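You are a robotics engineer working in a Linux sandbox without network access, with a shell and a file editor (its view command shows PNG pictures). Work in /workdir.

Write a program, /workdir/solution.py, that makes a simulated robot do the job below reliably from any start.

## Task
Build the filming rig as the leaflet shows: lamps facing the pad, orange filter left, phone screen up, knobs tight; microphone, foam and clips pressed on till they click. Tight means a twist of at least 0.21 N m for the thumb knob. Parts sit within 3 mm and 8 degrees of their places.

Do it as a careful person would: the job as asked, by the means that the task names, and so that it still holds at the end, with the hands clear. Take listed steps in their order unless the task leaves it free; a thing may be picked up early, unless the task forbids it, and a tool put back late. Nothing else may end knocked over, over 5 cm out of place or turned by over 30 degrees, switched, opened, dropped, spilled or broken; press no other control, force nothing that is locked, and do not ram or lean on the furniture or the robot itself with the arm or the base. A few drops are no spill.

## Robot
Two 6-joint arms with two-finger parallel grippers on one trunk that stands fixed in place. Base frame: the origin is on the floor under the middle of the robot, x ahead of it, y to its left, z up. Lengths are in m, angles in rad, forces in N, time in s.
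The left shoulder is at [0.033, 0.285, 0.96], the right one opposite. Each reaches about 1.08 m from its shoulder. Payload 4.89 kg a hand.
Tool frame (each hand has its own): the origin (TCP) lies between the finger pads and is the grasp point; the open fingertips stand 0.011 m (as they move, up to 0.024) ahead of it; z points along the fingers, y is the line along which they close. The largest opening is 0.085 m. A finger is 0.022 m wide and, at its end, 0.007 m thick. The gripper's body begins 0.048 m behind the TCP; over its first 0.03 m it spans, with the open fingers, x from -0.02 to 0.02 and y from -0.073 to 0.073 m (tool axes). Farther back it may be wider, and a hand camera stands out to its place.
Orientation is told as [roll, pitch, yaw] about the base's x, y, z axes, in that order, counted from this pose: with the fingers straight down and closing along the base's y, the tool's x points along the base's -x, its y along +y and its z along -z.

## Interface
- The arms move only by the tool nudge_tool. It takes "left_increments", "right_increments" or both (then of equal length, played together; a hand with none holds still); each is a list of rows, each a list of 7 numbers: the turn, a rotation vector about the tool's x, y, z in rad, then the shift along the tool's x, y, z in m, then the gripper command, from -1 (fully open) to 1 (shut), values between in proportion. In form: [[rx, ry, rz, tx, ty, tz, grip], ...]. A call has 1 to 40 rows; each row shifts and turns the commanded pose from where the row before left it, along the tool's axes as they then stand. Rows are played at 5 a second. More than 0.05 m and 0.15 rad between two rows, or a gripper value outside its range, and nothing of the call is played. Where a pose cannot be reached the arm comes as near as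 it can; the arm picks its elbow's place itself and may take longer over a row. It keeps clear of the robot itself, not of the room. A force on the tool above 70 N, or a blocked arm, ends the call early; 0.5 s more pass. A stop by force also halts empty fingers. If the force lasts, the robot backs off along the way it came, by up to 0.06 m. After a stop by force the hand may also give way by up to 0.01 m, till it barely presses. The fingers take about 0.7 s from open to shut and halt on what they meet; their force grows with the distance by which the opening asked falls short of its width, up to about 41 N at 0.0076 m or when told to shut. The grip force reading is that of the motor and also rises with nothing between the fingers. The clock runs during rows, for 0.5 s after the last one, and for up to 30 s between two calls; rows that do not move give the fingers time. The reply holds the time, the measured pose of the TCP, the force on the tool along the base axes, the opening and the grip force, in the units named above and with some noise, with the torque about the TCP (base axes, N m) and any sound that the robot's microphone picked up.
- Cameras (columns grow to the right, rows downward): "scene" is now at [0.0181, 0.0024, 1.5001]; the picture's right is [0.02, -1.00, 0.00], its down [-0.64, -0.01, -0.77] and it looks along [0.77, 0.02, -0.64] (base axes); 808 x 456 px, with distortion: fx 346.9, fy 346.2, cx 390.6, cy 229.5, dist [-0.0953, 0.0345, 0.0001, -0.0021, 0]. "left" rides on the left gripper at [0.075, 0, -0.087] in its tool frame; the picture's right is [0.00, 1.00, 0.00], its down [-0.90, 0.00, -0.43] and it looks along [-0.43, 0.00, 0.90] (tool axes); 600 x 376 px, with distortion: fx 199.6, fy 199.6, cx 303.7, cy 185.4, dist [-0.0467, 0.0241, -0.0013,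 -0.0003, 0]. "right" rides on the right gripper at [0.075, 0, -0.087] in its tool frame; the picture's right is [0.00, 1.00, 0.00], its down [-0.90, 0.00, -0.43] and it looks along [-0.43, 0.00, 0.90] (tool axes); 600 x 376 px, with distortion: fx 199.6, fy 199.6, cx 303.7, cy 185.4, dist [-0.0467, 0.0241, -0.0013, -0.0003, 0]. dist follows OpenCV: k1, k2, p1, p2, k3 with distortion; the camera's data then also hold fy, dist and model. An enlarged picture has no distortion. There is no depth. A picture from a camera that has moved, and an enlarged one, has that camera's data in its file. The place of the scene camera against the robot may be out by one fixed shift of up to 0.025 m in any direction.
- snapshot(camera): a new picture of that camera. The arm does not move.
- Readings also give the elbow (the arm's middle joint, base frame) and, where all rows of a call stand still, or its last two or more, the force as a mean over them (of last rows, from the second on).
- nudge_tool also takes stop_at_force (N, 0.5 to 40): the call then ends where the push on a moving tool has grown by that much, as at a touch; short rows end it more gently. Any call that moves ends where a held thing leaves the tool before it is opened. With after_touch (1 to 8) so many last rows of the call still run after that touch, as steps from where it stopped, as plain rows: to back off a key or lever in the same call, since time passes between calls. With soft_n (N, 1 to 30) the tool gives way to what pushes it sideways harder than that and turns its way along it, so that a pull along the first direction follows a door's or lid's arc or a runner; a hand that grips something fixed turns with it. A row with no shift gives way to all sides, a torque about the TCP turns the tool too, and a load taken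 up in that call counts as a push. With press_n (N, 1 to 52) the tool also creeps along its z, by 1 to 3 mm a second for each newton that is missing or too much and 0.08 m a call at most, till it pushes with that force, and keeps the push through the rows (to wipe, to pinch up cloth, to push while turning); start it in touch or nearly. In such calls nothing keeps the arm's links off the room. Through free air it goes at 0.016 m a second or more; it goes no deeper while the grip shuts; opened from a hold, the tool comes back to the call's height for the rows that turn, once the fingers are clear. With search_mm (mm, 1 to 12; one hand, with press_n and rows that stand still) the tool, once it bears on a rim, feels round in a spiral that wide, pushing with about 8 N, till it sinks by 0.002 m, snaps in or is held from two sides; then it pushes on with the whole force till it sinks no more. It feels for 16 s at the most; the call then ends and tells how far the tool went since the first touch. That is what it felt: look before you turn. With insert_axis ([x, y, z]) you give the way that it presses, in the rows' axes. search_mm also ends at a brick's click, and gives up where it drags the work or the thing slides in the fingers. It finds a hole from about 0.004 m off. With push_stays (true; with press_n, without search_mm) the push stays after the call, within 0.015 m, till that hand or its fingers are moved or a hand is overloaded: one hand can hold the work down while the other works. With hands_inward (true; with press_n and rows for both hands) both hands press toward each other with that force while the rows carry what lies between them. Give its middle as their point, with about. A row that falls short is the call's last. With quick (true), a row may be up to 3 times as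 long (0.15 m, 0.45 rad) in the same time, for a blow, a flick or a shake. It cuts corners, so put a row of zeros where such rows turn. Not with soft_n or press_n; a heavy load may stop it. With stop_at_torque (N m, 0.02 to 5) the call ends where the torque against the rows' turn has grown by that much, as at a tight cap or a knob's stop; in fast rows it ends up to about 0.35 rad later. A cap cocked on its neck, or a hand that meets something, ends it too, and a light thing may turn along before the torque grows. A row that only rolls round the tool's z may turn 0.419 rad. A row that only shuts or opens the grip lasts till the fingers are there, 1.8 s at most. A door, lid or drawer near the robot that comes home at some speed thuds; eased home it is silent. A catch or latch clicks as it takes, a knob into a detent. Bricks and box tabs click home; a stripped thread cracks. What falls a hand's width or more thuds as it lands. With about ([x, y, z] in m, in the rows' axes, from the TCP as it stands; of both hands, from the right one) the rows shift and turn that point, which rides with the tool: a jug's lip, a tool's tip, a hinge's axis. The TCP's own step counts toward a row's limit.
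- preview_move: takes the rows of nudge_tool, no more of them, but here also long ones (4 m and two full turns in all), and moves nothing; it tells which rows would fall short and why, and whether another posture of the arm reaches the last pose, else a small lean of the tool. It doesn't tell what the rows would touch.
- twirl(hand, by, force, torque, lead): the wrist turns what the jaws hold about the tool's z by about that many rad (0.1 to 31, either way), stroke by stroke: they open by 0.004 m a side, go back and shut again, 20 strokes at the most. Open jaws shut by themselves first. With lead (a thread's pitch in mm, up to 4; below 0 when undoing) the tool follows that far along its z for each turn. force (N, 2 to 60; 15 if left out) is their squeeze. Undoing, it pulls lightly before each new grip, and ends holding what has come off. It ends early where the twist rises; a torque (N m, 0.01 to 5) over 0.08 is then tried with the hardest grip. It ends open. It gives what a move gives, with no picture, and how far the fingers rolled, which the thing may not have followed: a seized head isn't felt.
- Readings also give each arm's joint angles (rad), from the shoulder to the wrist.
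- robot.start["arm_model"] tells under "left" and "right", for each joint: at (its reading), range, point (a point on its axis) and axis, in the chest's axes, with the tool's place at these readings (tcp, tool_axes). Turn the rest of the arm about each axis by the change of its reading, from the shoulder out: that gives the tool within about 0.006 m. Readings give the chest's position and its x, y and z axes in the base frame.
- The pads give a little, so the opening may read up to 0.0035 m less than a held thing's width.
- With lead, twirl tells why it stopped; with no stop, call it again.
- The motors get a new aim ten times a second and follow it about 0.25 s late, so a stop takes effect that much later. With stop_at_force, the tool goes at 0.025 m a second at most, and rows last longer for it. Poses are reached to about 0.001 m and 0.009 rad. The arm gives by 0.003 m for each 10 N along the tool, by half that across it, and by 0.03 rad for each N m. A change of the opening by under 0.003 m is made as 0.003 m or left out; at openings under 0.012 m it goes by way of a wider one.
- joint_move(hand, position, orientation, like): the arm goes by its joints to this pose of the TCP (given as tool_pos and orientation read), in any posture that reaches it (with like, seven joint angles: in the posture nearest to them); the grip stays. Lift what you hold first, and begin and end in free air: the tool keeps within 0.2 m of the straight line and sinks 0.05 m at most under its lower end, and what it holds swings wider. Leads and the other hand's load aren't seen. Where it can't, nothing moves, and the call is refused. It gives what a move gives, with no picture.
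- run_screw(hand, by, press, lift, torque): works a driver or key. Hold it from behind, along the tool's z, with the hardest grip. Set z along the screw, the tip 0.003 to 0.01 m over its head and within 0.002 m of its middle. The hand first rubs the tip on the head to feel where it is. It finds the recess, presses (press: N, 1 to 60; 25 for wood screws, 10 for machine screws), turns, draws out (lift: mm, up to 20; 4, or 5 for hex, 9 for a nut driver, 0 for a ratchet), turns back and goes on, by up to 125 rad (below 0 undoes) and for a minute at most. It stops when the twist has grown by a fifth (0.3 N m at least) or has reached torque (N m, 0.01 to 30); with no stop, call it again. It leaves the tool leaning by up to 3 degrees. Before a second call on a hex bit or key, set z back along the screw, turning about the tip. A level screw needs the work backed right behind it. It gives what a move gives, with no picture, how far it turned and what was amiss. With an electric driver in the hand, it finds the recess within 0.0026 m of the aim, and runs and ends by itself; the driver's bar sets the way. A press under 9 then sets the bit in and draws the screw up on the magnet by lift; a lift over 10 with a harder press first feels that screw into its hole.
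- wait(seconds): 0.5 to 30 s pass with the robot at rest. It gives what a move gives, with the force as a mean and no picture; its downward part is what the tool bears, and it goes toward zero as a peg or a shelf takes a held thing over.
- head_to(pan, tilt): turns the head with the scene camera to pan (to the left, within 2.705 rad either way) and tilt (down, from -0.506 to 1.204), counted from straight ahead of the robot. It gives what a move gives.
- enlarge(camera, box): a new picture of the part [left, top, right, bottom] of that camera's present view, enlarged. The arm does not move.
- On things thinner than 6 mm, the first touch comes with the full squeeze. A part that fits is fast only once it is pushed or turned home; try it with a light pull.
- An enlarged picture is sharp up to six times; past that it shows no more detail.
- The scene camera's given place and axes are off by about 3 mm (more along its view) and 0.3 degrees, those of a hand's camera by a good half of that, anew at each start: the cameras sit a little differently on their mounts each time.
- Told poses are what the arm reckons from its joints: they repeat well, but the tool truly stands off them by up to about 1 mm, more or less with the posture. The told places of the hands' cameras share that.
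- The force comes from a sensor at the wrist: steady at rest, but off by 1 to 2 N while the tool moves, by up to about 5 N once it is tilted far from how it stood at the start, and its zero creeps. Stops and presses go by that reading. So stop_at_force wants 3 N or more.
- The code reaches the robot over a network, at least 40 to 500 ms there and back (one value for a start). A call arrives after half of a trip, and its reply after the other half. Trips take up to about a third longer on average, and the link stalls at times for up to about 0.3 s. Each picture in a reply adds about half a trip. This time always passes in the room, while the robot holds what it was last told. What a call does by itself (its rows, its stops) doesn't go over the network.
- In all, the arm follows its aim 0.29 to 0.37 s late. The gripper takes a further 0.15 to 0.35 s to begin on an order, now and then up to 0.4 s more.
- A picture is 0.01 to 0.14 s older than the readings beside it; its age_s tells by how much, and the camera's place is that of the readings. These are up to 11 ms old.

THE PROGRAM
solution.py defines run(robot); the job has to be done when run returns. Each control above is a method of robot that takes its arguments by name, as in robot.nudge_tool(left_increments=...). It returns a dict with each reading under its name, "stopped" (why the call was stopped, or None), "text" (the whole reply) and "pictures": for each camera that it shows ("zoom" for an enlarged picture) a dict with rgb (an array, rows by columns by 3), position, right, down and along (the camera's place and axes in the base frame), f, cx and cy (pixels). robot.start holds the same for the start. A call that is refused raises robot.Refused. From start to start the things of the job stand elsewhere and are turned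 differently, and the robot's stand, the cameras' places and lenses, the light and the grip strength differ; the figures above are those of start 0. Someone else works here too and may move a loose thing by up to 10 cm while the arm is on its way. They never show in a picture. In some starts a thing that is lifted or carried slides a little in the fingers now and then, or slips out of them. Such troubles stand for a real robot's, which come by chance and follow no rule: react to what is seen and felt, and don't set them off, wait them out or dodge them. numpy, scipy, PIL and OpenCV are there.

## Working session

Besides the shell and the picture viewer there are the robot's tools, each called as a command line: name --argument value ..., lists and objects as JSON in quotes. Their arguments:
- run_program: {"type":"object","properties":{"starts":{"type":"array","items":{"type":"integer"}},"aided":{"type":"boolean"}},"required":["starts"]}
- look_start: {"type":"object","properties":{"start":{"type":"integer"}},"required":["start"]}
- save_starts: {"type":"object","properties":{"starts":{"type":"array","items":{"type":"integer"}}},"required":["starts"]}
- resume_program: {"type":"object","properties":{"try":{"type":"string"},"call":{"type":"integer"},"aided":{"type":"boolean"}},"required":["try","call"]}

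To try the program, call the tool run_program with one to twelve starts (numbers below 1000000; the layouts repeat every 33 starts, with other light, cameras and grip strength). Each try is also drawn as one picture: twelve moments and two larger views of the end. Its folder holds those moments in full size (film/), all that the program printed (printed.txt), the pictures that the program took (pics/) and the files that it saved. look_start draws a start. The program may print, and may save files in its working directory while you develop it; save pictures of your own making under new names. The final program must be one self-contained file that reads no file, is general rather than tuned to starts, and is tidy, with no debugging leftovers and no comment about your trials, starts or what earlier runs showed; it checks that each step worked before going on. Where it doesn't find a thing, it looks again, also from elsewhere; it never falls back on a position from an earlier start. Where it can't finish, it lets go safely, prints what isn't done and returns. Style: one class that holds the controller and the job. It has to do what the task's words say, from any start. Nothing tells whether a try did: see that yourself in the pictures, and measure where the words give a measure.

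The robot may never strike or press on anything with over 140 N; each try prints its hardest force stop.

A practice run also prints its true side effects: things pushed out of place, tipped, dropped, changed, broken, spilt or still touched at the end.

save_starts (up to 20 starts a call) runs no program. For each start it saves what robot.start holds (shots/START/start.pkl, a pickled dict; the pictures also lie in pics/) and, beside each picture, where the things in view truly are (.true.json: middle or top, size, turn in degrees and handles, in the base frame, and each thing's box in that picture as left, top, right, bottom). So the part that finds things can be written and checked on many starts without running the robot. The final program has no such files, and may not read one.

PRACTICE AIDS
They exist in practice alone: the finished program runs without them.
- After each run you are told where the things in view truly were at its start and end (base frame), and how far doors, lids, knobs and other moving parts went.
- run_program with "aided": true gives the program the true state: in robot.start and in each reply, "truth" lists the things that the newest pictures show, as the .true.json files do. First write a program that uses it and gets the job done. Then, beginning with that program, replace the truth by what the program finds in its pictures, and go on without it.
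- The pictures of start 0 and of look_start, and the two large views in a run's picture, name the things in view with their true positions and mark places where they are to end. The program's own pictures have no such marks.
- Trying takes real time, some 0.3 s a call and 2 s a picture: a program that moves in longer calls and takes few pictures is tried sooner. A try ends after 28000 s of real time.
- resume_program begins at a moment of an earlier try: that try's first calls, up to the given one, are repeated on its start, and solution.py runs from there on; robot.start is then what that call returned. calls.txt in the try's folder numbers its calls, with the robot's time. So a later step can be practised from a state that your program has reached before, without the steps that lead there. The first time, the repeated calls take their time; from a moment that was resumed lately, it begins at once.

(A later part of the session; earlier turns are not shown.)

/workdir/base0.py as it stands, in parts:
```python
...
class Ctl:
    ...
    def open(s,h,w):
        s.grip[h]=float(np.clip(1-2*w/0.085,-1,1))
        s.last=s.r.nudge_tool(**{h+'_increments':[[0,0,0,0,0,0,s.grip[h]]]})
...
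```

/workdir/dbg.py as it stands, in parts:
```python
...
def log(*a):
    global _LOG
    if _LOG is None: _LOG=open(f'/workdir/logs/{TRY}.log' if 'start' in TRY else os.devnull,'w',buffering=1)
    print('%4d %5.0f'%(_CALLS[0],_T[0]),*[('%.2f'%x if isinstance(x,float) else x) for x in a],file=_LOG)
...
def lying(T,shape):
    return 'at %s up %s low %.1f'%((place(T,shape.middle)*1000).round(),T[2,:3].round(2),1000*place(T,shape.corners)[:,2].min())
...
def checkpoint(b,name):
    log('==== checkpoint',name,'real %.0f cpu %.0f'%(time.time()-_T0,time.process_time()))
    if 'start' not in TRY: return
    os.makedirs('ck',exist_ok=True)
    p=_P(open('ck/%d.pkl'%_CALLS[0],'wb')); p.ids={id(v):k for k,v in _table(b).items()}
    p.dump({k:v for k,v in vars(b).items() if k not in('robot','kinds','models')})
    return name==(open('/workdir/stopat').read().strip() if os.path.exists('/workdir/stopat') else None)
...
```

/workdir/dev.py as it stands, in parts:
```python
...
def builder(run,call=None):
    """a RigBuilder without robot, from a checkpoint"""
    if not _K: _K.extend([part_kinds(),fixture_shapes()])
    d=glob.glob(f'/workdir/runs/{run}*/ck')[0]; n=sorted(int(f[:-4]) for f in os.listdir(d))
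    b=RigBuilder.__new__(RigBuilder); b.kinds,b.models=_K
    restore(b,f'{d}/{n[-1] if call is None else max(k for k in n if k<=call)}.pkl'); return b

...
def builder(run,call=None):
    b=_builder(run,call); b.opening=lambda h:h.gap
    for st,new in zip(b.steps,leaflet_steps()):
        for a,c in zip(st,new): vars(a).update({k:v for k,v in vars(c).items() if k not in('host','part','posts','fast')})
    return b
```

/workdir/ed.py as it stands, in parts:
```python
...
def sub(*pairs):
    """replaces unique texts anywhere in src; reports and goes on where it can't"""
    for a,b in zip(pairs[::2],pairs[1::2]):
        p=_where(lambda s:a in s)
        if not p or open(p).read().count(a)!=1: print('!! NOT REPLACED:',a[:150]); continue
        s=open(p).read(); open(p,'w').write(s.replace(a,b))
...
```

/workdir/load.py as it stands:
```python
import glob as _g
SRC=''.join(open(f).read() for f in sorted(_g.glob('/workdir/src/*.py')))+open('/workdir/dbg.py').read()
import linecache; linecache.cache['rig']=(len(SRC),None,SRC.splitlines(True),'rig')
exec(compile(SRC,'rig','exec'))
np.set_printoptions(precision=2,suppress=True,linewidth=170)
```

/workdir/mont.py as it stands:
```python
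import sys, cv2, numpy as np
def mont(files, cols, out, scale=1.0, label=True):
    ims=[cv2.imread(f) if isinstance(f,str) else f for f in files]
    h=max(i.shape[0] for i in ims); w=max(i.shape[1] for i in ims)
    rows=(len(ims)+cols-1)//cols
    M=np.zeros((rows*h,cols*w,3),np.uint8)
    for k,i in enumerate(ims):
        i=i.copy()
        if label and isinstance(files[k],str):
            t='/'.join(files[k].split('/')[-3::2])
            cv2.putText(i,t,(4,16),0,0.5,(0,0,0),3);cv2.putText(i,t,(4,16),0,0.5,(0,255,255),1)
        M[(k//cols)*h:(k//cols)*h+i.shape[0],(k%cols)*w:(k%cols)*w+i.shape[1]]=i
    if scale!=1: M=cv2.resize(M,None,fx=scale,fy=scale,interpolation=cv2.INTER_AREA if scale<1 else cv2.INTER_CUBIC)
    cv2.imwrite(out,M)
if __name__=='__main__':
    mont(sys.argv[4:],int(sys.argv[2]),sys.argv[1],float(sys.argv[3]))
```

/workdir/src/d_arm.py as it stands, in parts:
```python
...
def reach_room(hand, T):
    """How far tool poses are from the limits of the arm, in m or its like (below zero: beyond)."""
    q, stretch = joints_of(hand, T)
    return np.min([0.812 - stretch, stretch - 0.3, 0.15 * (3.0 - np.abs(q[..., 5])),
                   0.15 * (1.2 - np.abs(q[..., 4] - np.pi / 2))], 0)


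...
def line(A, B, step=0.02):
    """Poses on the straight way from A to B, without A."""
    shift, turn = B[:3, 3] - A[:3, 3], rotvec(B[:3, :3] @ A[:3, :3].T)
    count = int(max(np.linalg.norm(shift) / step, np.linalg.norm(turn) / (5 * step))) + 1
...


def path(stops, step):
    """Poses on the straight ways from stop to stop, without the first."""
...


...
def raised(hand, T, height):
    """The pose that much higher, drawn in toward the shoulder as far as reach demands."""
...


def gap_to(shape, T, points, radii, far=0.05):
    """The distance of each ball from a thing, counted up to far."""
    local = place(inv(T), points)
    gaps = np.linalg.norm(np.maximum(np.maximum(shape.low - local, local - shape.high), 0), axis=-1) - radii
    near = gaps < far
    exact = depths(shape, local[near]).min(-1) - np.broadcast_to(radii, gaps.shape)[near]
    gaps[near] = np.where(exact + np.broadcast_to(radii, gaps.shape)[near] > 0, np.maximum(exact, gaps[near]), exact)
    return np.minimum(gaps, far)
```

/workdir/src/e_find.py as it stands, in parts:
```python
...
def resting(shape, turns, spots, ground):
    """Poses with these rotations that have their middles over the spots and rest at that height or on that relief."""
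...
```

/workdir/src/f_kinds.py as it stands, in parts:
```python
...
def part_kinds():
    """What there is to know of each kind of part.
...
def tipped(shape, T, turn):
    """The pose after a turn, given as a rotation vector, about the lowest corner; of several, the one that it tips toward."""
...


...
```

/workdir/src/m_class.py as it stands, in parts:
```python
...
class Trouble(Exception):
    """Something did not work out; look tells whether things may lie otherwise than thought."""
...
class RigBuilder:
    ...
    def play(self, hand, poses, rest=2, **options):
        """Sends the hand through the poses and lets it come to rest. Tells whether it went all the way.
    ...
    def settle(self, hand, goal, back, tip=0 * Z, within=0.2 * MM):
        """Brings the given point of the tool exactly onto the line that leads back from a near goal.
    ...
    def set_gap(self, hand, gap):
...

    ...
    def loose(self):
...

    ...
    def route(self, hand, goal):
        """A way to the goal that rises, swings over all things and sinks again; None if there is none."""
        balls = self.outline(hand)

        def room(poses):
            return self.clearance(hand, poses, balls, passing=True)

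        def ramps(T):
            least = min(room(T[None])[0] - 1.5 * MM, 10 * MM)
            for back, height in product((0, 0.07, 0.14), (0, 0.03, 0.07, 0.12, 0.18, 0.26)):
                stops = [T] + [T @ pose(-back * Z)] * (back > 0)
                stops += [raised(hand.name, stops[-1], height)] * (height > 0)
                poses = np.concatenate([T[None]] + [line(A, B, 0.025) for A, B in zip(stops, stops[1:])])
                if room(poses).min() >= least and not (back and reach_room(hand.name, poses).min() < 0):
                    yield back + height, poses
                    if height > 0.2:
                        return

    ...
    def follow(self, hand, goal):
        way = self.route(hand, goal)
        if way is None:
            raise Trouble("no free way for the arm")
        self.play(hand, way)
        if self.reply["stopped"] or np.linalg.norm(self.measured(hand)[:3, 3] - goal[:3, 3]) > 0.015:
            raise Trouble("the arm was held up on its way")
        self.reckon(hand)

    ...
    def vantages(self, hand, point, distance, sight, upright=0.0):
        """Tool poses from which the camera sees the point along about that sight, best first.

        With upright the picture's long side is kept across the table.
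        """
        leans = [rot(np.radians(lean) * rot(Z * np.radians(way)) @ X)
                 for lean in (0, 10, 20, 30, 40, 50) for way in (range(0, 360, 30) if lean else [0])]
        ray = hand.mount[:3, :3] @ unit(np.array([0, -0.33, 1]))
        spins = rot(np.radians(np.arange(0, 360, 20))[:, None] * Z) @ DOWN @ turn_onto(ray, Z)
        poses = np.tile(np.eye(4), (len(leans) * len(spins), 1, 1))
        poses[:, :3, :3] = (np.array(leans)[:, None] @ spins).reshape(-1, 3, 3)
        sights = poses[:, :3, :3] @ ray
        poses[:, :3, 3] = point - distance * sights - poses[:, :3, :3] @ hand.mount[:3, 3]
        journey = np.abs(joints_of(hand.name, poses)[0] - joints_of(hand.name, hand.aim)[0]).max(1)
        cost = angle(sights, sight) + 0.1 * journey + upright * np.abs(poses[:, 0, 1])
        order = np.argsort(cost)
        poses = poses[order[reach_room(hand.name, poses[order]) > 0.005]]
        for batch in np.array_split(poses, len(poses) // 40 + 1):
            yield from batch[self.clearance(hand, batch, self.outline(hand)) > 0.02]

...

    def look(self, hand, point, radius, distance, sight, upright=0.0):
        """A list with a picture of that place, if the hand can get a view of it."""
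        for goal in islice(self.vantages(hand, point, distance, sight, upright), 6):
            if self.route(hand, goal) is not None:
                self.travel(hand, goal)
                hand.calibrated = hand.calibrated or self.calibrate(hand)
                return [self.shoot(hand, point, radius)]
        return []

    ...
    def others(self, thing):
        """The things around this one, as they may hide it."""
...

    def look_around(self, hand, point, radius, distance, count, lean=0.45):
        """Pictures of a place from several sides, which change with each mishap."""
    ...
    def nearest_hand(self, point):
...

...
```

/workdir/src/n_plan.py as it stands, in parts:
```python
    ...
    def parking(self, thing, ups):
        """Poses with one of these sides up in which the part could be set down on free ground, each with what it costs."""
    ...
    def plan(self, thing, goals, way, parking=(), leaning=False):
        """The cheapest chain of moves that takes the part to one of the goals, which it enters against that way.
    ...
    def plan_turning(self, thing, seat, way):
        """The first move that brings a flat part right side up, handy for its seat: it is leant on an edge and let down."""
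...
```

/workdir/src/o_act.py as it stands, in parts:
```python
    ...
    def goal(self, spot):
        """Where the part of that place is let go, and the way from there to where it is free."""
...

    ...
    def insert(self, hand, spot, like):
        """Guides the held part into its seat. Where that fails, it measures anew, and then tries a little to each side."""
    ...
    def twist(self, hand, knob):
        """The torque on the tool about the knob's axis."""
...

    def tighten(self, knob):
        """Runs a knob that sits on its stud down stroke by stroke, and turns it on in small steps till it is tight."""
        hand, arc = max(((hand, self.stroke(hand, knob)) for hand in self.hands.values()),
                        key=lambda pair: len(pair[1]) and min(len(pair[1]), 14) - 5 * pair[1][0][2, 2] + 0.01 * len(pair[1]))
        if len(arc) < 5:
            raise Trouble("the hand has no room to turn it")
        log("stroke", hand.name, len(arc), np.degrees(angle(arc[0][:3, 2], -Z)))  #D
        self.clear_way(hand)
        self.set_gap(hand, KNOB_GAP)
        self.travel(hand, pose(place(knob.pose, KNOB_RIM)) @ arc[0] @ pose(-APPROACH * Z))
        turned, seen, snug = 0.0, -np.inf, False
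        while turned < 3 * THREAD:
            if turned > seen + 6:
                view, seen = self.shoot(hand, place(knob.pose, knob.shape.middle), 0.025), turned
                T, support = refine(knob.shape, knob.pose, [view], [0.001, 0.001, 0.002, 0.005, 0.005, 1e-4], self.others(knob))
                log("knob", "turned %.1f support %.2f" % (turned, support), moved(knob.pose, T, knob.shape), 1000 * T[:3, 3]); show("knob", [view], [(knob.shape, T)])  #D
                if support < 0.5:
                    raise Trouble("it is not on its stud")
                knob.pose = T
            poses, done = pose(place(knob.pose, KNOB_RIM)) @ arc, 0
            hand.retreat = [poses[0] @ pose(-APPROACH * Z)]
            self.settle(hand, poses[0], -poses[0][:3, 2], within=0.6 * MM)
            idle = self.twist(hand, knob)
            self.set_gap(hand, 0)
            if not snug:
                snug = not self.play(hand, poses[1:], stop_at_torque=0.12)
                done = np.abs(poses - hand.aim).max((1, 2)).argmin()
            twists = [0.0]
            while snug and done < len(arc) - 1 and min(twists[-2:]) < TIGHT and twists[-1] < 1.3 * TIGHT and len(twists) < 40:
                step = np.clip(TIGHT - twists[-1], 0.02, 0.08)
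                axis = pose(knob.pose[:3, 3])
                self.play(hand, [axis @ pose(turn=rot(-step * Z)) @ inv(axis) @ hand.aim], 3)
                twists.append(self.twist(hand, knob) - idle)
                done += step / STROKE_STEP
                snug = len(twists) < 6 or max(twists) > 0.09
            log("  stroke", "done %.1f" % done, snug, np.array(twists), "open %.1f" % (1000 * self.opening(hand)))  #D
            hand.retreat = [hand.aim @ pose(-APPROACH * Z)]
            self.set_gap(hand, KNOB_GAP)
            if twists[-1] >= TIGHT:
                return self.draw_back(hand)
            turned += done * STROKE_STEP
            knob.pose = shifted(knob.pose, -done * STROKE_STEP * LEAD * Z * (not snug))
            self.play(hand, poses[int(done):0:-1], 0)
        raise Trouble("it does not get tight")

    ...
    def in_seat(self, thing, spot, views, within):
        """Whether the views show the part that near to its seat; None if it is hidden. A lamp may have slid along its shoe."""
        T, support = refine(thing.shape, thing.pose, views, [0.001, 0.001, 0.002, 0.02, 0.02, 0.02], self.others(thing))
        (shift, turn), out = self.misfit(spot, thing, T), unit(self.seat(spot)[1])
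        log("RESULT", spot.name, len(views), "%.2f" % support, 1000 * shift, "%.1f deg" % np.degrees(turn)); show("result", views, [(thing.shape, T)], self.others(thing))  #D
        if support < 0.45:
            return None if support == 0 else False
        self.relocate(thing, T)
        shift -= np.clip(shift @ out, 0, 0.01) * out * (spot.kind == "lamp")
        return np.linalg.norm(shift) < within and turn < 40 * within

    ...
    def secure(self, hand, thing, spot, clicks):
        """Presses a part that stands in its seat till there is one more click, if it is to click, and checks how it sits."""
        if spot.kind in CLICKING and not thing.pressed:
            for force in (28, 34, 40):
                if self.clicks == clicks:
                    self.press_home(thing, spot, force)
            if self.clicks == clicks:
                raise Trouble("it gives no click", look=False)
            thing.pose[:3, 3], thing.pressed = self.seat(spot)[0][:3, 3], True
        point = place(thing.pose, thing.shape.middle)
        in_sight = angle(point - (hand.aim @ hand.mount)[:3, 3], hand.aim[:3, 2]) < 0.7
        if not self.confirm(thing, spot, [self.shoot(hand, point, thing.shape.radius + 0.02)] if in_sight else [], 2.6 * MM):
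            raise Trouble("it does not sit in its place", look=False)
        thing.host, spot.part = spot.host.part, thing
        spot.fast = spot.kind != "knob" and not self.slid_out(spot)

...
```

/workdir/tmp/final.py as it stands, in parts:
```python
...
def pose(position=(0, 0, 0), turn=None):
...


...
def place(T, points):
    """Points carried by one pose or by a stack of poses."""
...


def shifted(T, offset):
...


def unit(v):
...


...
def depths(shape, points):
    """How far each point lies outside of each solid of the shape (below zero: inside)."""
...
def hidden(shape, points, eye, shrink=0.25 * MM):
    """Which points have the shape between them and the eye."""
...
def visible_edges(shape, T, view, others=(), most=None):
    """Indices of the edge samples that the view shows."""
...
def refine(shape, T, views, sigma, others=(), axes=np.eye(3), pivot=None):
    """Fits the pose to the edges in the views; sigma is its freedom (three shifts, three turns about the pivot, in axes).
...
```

View /workdir/tmp/m.png

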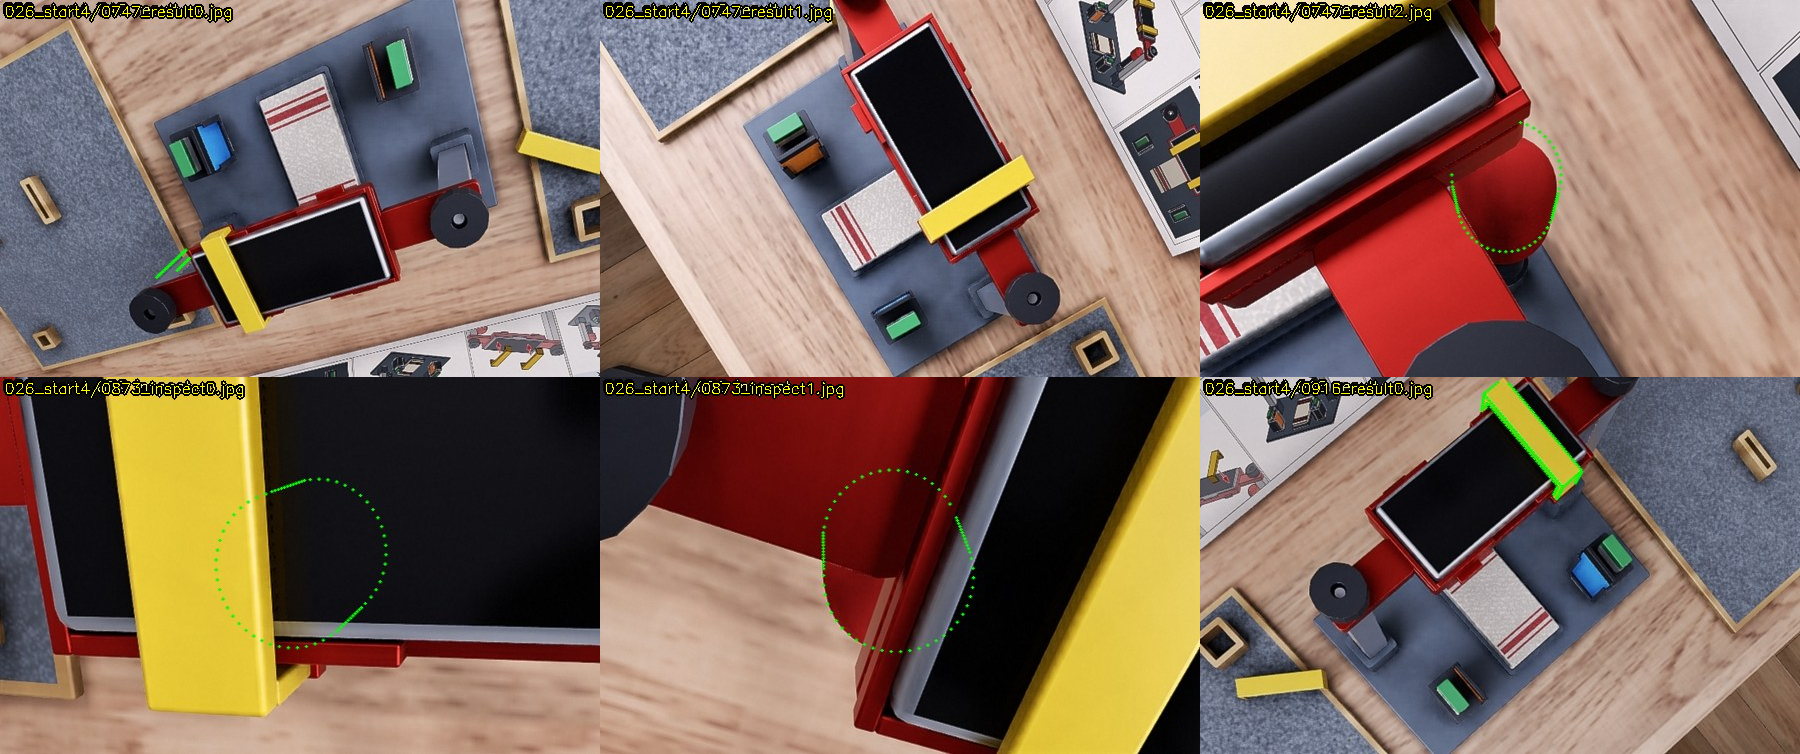

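```bash
cd /workdir; grep -h "FLIP\|LET DOWN" logs/026_*.log | cut -c1-160; cat ed.py; grep -n "look_around\|self.look(\|vantages" src/*.py | cut -c1-170
```

```text
  43   132 FLIP phone ('right', 'at [ 689. -466.  798.] up [-0.93 -0.   -0.36] low 738.4')
  58   174 LET DOWN 30 [ 1.1 -1.7  2.7] 56.10
  69   200 FLIP bridge None
  73   210 FLIP pad None
 979  2046 LET DOWN 30 [ 1.2 -1.8  0.2] 56.10
import re,glob
def _where(test):
    hits=[p for p in sorted(glob.glob('/workdir/src/*.py')) if test(open(p).read())]
    return hits[0] if len(hits)==1 else None
def sub(*pairs):
    """replaces unique texts anywhere in src; reports and goes on where it can't"""
    for a,b in zip(pairs[::2],pairs[1::2]):
        p=_where(lambda s:a in s)
        if not p or open(p).read().count(a)!=1: print('!! NOT REPLACED:',a[:150]); continue
        s=open(p).read(); open(p,'w').write(s.replace(a,b))
def fn(name,text):
    """replaces the function or method of that name"""
    pat=r'(?m)^( *)def '+name+r'\('; p=_where(lambda s:re.search(pat,s))
    if not p: print('!! NO FUNCTION',name); return
    s=open(p).read(); m=re.search(pat,s)
    e=re.search(r'\n\n+(?= {0,%d}\S)'%len(m[1]),s[m.end():])
    end=m.end()+e.start() if e else len(s.rstrip('\n'))
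    open(p,'w').write(s[:m.start()]+text.strip('\n')+s[end:] if text.strip() else s[:m.start()]+s[end:].lstrip('\n'))
src/m_class.py:234:    def vantages(self, hand, point, distance, sight, upright=0.0):
src/m_class.py:262:                    views += self.look(hand, np.array([x, y, TABLE]), 0.14, 0.4, sight, 0.7)
src/m_class.py:267:        for goal in islice(self.vantages(hand, point, distance, sight, upright), 6):
src/m_class.py:395:        views = self.look_around(self.nearest_hand(point), point, 0.14, 0.23 + shape.high[2], 2, 0.3)
src/m_class.py:413:    def look_around(self, hand, point, radius, distance, count, lean=0.45):
src/m_class.py:417:                 for view in self.look(hand, point, radius, distance, rot(lean * np.cross(rot(way * Z) @ outward, Z)) @ -Z)]
src/m_class.py:428:        views = self.look_around(self.nearest_hand(point), point, shape.radius + 0.015, max(0.19, 2 * shape.radius + 0.03), 2)
src/o_act.py:181:            views = self.look_around(hand, point, radius + 0.02, 0.22, 2, 0.3)
src/o_act.py:403:        views = self.look_around(self.nearest_hand(point), point, radius + 0.03, max(0.19, 2 * radius), 3)
```

```bash
cd /workdir; cat > tmp/e.py <<'E'
from ed import *
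sub('''    exact = depths(shape, local[near]).min(-1) - np.broadcast_to(radii, gaps.shape)[near]
    gaps[near] = np.where(exact + np.broadcast_to(radii, gaps.shape)[near] > 0, np.maximum(exact, gaps[near]), exact)
''','''    outside = np.concatenate([depths(shape, batch).min(-1) for batch in np.array_split(local[near], near.sum() // 2000 + 1)])
    exact = outside - np.broadcast_to(radii, gaps.shape)[near]
    gaps[near] = np.where(outside > 0, np.maximum(exact, gaps[near]), exact)
''',
'''            for back, height in product((0, 0.07, 0.14), (0, 0.03, 0.07, 0.12, 0.18, 0.26)):
                stops = [T] + [T @ pose(-back * Z)] * (back > 0)
                stops += [raised(hand.name, stops[-1], height)] * (height > 0)
                poses = np.concatenate([T[None]] + [line(A, B, 0.025) for A, B in zip(stops, stops[1:])])
                if room(poses).min() >= least and not (back and reach_room(hand.name, poses).min() < 0):
                    yield back + height, poses
''','''            outs = [-back * T[:3, 2] for back in (0, 0.07, 0.14)] + list(0.03 * rot(np.arange(8)[:, None] * np.pi / 4 * Z) @ X)
            for out, height in product(outs, (0, 0.03, 0.07, 0.12, 0.18, 0.26)):
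                stops = [T] + [shifted(T, out)] * int(out.any())
                stops += [raised(hand.name, stops[-1], height)] * (height > 0)
                poses = np.concatenate([T[None]] + [line(A, B, 0.025) for A, B in zip(stops, stops[1:])])
                if room(poses).min() >= least and not (out.any() and reach_room(hand.name, poses).min() < 0):
                    yield np.linalg.norm(out) + height, poses
''',
'''"""A way to the goal that rises, swings over all things and sinks again; None if there is none."""''',
'''"""A way to the goal that rises (after backing out, if need be), swings over all things and sinks; None if there is none."""''',
'''raise Trouble("no free way for the arm")''','''raise Trouble("no free way for the arm", look=False)''',
'''    def vantages(self, hand, point, distance, sight, upright=0.0):
        """Tool poses from which the camera sees the point along about that sight, best first.

        With upright the picture's long side is kept across the table.
        """
''','''    def veiled(self, thing, eyes):
        """For each of these places of a camera, the share of the part that other things hide."""
        marks = place(thing.pose, thing.shape.skin[::len(thing.shape.skin) // 16 + 1])
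        return np.mean([np.any([hidden(shape, place(inv(T), eyes), place(inv(T), mark)) for shape, T in self.others(thing)], 0)
                        for mark in marks], 0)

    def vantages(self, hand, point, distance, sight, thing=None, upright=0.0):
        """Tool poses from which the camera sees the point along about that sight, and most of the thing, best first.

        With upright the picture's long side is kept across the table.
        """
''',
'''        order = np.argsort(cost)
        poses = poses[order[reach_room''','''        if thing is not None:
            cost += 1.5 * np.repeat(self.veiled(thing, point - distance * sights[::len(spins)]), len(spins))
        order = np.argsort(cost)
        poses = poses[order[reach_room''',
'''0.14, 0.4, sight, 0.7)''','''0.14, 0.4, sight, upright=0.7)''',
'''    def look(self, hand, point, radius, distance, sight, upright=0.0):''','''    def look(self, hand, point, radius, distance, sight, thing=None, upright=0.0):''',
'''self.vantages(hand, point, distance, sight, upright), 6)''','''self.vantages(hand, point, distance, sight, thing, upright), 6)''',
'''    def look_around(self, hand, point, radius, distance, count, lean=0.45):
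        """Pictures of a place from several sides, which change with each mishap."""''',
'''    def look_around(self, hand, point, radius, distance, count, lean=0.45, thing=None):
        """Pictures of a place, or of the thing there, from several sides, which change with each mishap."""''',
'''rot(lean * np.cross(rot(way * Z) @ outward, Z)) @ -Z)]''','''rot(lean * np.cross(rot(way * Z) @ outward, Z)) @ -Z, thing)]''',
'''max(0.19, 2 * shape.radius + 0.03), 2)''','''max(0.19, 2 * shape.radius + 0.03), 2, thing=thing)''',
'''max(0.19, 2 * radius), 3)''','''max(0.19, 2 * radius), 3, thing=thing)''',
'''        T, support = refine(thing.shape, thing.pose, views, [0.001, 0.001, 0.002, 0.02, 0.02, 0.02], self.others(thing))
''','''        T, support = refine(thing.shape, thing.pose, views, [0.4 * within] * 2 + [0.002] + [0.02] * 3, self.others(thing))
''',
'''            return None if support == 0 else False
''','''            return None if sum(len(visible_edges(thing.shape, T, view, self.others(thing))) for view in views) < 40 else False
''',
'''if in_sight else [], 2.6 * MM):''','''if in_sight else [], (4 if thing.pressed else 2.6) * MM):''',
'''    def tighten(self, knob):''','''    def drift(self, hand, knob, poses):
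        """How the twist that the wrist reads changes along a stroke with open jaws, as a tilted tool swings round."""
        marks, readings = np.arange(0, len(poses), 2 + len(poses) // 16), [self.twist(hand, knob)]
        for last, mark in zip(marks, marks[1:]):
            self.play(hand, poses[last + 1:mark + 1])
            readings.append(self.twist(hand, knob))
        self.play(hand, poses[:marks[-1]][::-1])
        curve = np.polyval(np.polyfit(marks, readings, 2), np.arange(len(poses)))
        log("  drift", np.array(readings), curve[marks])  #D
        return curve - curve[0]

    def tighten(self, knob):''',
'''        turned, seen, snug = 0.0, -np.inf, False
''','''        turned, seen, snug, drift = 0.0, -np.inf, False, None
''',
'''            self.settle(hand, poses[0], -poses[0][:3, 2], within=0.6 * MM)
            idle = self.twist(hand, knob)
            self.set_gap(hand, 0)
            if not snug:
                snug = not self.play(hand, poses[1:], stop_at_torque=0.12)
''','''            self.settle(hand, poses[0], -poses[0][:3, 2], within=0.6 * MM)
            drift = self.drift(hand, knob, poses) if drift is None else drift
            idle = self.twist(hand, knob) + drift
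            self.set_gap(hand, 0)
            if not snug:
                pieces = np.array_split(poses[1:], min(1 + int(np.ptp(drift) / 0.06), len(arc) // 3))
                snug = not all(self.play(hand, piece, stop_at_torque=0.12) for piece in pieces)
''',
'''                twists.append(self.twist(hand, knob) - idle)
                done += step / STROKE_STEP
''','''                done += step / STROKE_STEP
                twists.append(self.twist(hand, knob) - idle[int(done)])
''',
'''            hand.retreat = [hand.aim @ pose(-APPROACH * Z)]
            self.set_gap(hand, KNOB_GAP)
            if twists[-1] >= TIGHT:
''','''            hand.retreat, borne = [hand.aim @ pose(-APPROACH * Z)], self.twist(hand, knob)
            self.set_gap(hand, KNOB_GAP)
            log("  borne", borne - self.twist(hand, knob))  #D
            if twists[-1] >= TIGHT and borne - self.twist(hand, knob) > 0.85 * TIGHT:
''')
E
python - <<'E'
import sys; sys.path.insert(0,'/workdir'); exec(open('/workdir/tmp/e.py').read())
E
sed -i "s/'real %.0f cpu %.0f'%(time.time()-_T0,time.process_time())/'real %.0f cpu %.0f MB %.0f'%(time.time()-_T0,time.process_time(),__import__('resource').getrusage(0).ru_maxrss\/1024)/" dbg.py
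export OMP_NUM_THREADS=1 PYTHONPATH=.:$PYTHONPATH; python -c "
import time,resource; t=time.time()
import load
k=load.part_kinds(); print('kinds',resource.getrusage(0).ru_maxrss/1024, time.time()-t)"
cat > tmp/t.py <<'E'
from dev import *
b=builder('026_start4',699)
h=b.hands['left']
th=[t for t in b.loose()][0]
tool=th.misses[-1][1]; goal=tool@pose(-APPROACH*Z)
t=time.time(); w=b.route(h,goal); print(time.time()-t, (1000*w[:,:3,3]).round())
for name in ('foam','microphone','pad','lamp'):
  th=[t for t in b.things if t.kind.name==name][0]; p=place(th.pose,th.shape.middle); hand=b.nearest_hand(p)
  out=unit((p-SHOULDER*[1,SIDE[hand.name],1])*[1,1,0])
  for way in (-1.3,0,1.3):
    s=rot(.45*np.cross(rot(way*Z)@out,Z))@-Z
    for tt in (None,th):
      t=time.time(); T=next(b.vantages(hand,p,.19,s,tt)); eye=(T@hand.mount)[:3,3]
      print(name,way,tt is not None,unit(p-eye),b.veiled(th,eye[None]),'%.2f'%(time.time()-t))
E
python tmp/t.py
```

```text
kinds 181.015625 7.941947937011719
0.19132280349731445 [[905. 294. 859.]
 [904. 294. 861.]
 [904. 295. 864.]
 [903. 295. 866.]
 [903. 295. 869.]
 [902. 296. 872.]
 [901. 296. 875.]
 [900. 296. 879.]
 [900. 297. 882.]
 [899. 297. 886.]
 [898. 297. 890.]
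 [897. 298. 894.]
 [896. 298. 898.]
 [895. 299. 902.]
 [894. 299. 906.]
 [893. 299. 909.]
 [892. 300. 913.]
 [891. 300. 916.]
 [890. 300. 919.]
 [890. 300. 922.]
 [889. 301. 924.]
 [888. 301. 927.]
 [887. 301. 929.]
 [887. 301. 931.]
 [887. 301. 907.]
 [887. 301. 883.]
 [887. 301. 859.]
 [887. 301. 835.]
 [887. 301. 811.]
 [872. 301. 811.]
 [857. 301. 811.]]
foam -1.3 False [ 0.17 -0.3  -0.94] [0.94] 0.03
foam -1.3 True [ 0.   -0.77 -0.64] [0.06] 0.07
foam 0 False [ 0.3  -0.17 -0.94] [1.] 0.03
foam 0 True [ 0.17  0.3  -0.94] [0.12] 0.07
foam 1.3 False [ 0.43  0.25 -0.87] [1.] 0.03
foam 1.3 True [ 0.17  0.3  -0.94] [0.12] 0.07
microphone -1.3 False [ 0.   -0.5  -0.87] [0.75] 0.03
microphone -1.3 True [ 0.   -0.5  -0.87] [0.75] 0.07
microphone 0 False [ 0.17 -0.3  -0.94] [1.] 0.03
microphone 0 True [ 0.56 -0.32 -0.77] [0.69] 0.07
microphone 1.3 False [ 0.25  0.43 -0.87] [1.] 0.03
microphone 1.3 True [ 0.25  0.43 -0.87] [1.] 0.09
pad -1.3 False [ 0.17 -0.3  -0.94] [0.] 0.05
pad -1.3 True [ 0.17 -0.3  -0.94] [0.] 0.08
pad 0 False [ 0.43 -0.25 -0.87] [0.] 0.03
pad 0 True [ 0.43 -0.25 -0.87] [0.] 0.07
pad 1.3 False [ 0.43  0.25 -0.87] [0.] 0.04
pad 1.3 True [ 0.43  0.25 -0.87] [0.] 0.08
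lamp -1.3 False [ 0.   -0.5  -0.87] [0.38] 0.03
lamp -1.3 True [ 0.   -0.5  -0.87] [0.38] 0.07
lamp 0 False [ 0.43 -0.25 -0.87] [0.44] 0.03
lamp 0 True [ 0.5  -0.   -0.87] [0.19] 0.07
lamp 1.3 False [ 0.25  0.43 -0.87] [0.69] 0.03
lamp 1.3 True [ 0.  0. -1.] [0.12] 0.06
```

```bash
cd /workdir; export OMP_NUM_THREADS=1 PYTHONPATH=.:$PYTHONPATH; cat > tmp/t.py <<'E'
from dev import *
for run,call in (('026_start12',73),('026_start5',38),('026_start2',38)):
  b=builder(run,call)
  for name in ('pad','bridge'):
    thing=next(t for t in b.things if t.kind.name==name)
    spot=next(s for st in b.steps for s in st if s.kind==name)
    print(run,name,lying(thing.pose,thing.shape),len(b.parking(thing,[Z])),len(b.parking(thing,[-Z])))
    t=time.time()
    goals=[(tipped(thing.shape,T,lean*T[:3,:3]@axis),cost+lean+3*(T[1,3]>.42)) for T,cost in b.parking(thing,[-Z]) for axis,lean in product((X,-X,Y,-Y),(.6,1.,1.2))]
    c,move=b.plan(thing,goals,LIFT*Z,b.parking(thing,[Z]),leaning=True)
    print('  flip',c,move and (move.hand.name,move.width,lying(move.target,thing.shape)),'%.0f s'%(time.time()-t))
    keep=thing.pose
    thing.pose=resting(thing.shape,(thing.pose@pose(turn=rot(np.pi*X)))[None,:3,:3],place(thing.pose,thing.shape.middle),MAT)[0]
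    t=time.time()
    if name=='bridge': spot.posts=[]
    move=b.plan_turning(thing,*b.goal(spot))
    print('  unflip',move and (move.hand.name,move.width,lying(move.target,thing.shape)),'%.0f s'%(time.time()-t))
    thing.pose=keep
E
python tmp/t.py
```

```text
026_start12 pad at [934. 309. 755.] up [-0.    0.01  1.  ] low 747.8 8 8
  flip inf None 1 s
  unflip None 3 s
026_start12 bridge at [806. 391. 761.] up [0.05 0.02 1.  ] low 748.1 6 6
  flip inf None 1 s
  unflip None 1 sTraceback (most recent call last):
  File "/workdir/tmp/t.py", line 7, in <module>
    print(run,name,lying(thing.pose,thing.shape),len(b.parking(thing,[Z])),len(b.parking(thing,[-Z])))
                   ~~~~~^^^^^^^^^^^^^^^^^^^^^^^^
  File "rig", line 2188, in lying
    return 'at %s up %s low %.1f'%((place(T,shape.middle)*1000).round(),T[2,:3].round(2),1000*place(T,shape.corners)[:,2].min())
                                    ~~~~~^^^^^^^^^^^^^^^^
  File "rig", line 53, in place
    return T[..., :3, :3] @ points + T[..., :3, 3]
           ~^^^^^^^^^^^^^
TypeError: 'NoneType' object is not subscriptable
```

```bash
cd /workdir; rm -f flip.json; cat > tmp/e.py <<'E'
from ed import *
sub('''log("  borne", borne - self.twist(hand, knob))''','''log("  borne", borne - self.twist(hand, knob), "turned", turned + done * STROKE_STEP)''')
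E
PYTHONPATH=.:$PYTHONPATH python tmp/e.py
```

```text
(no output)
```

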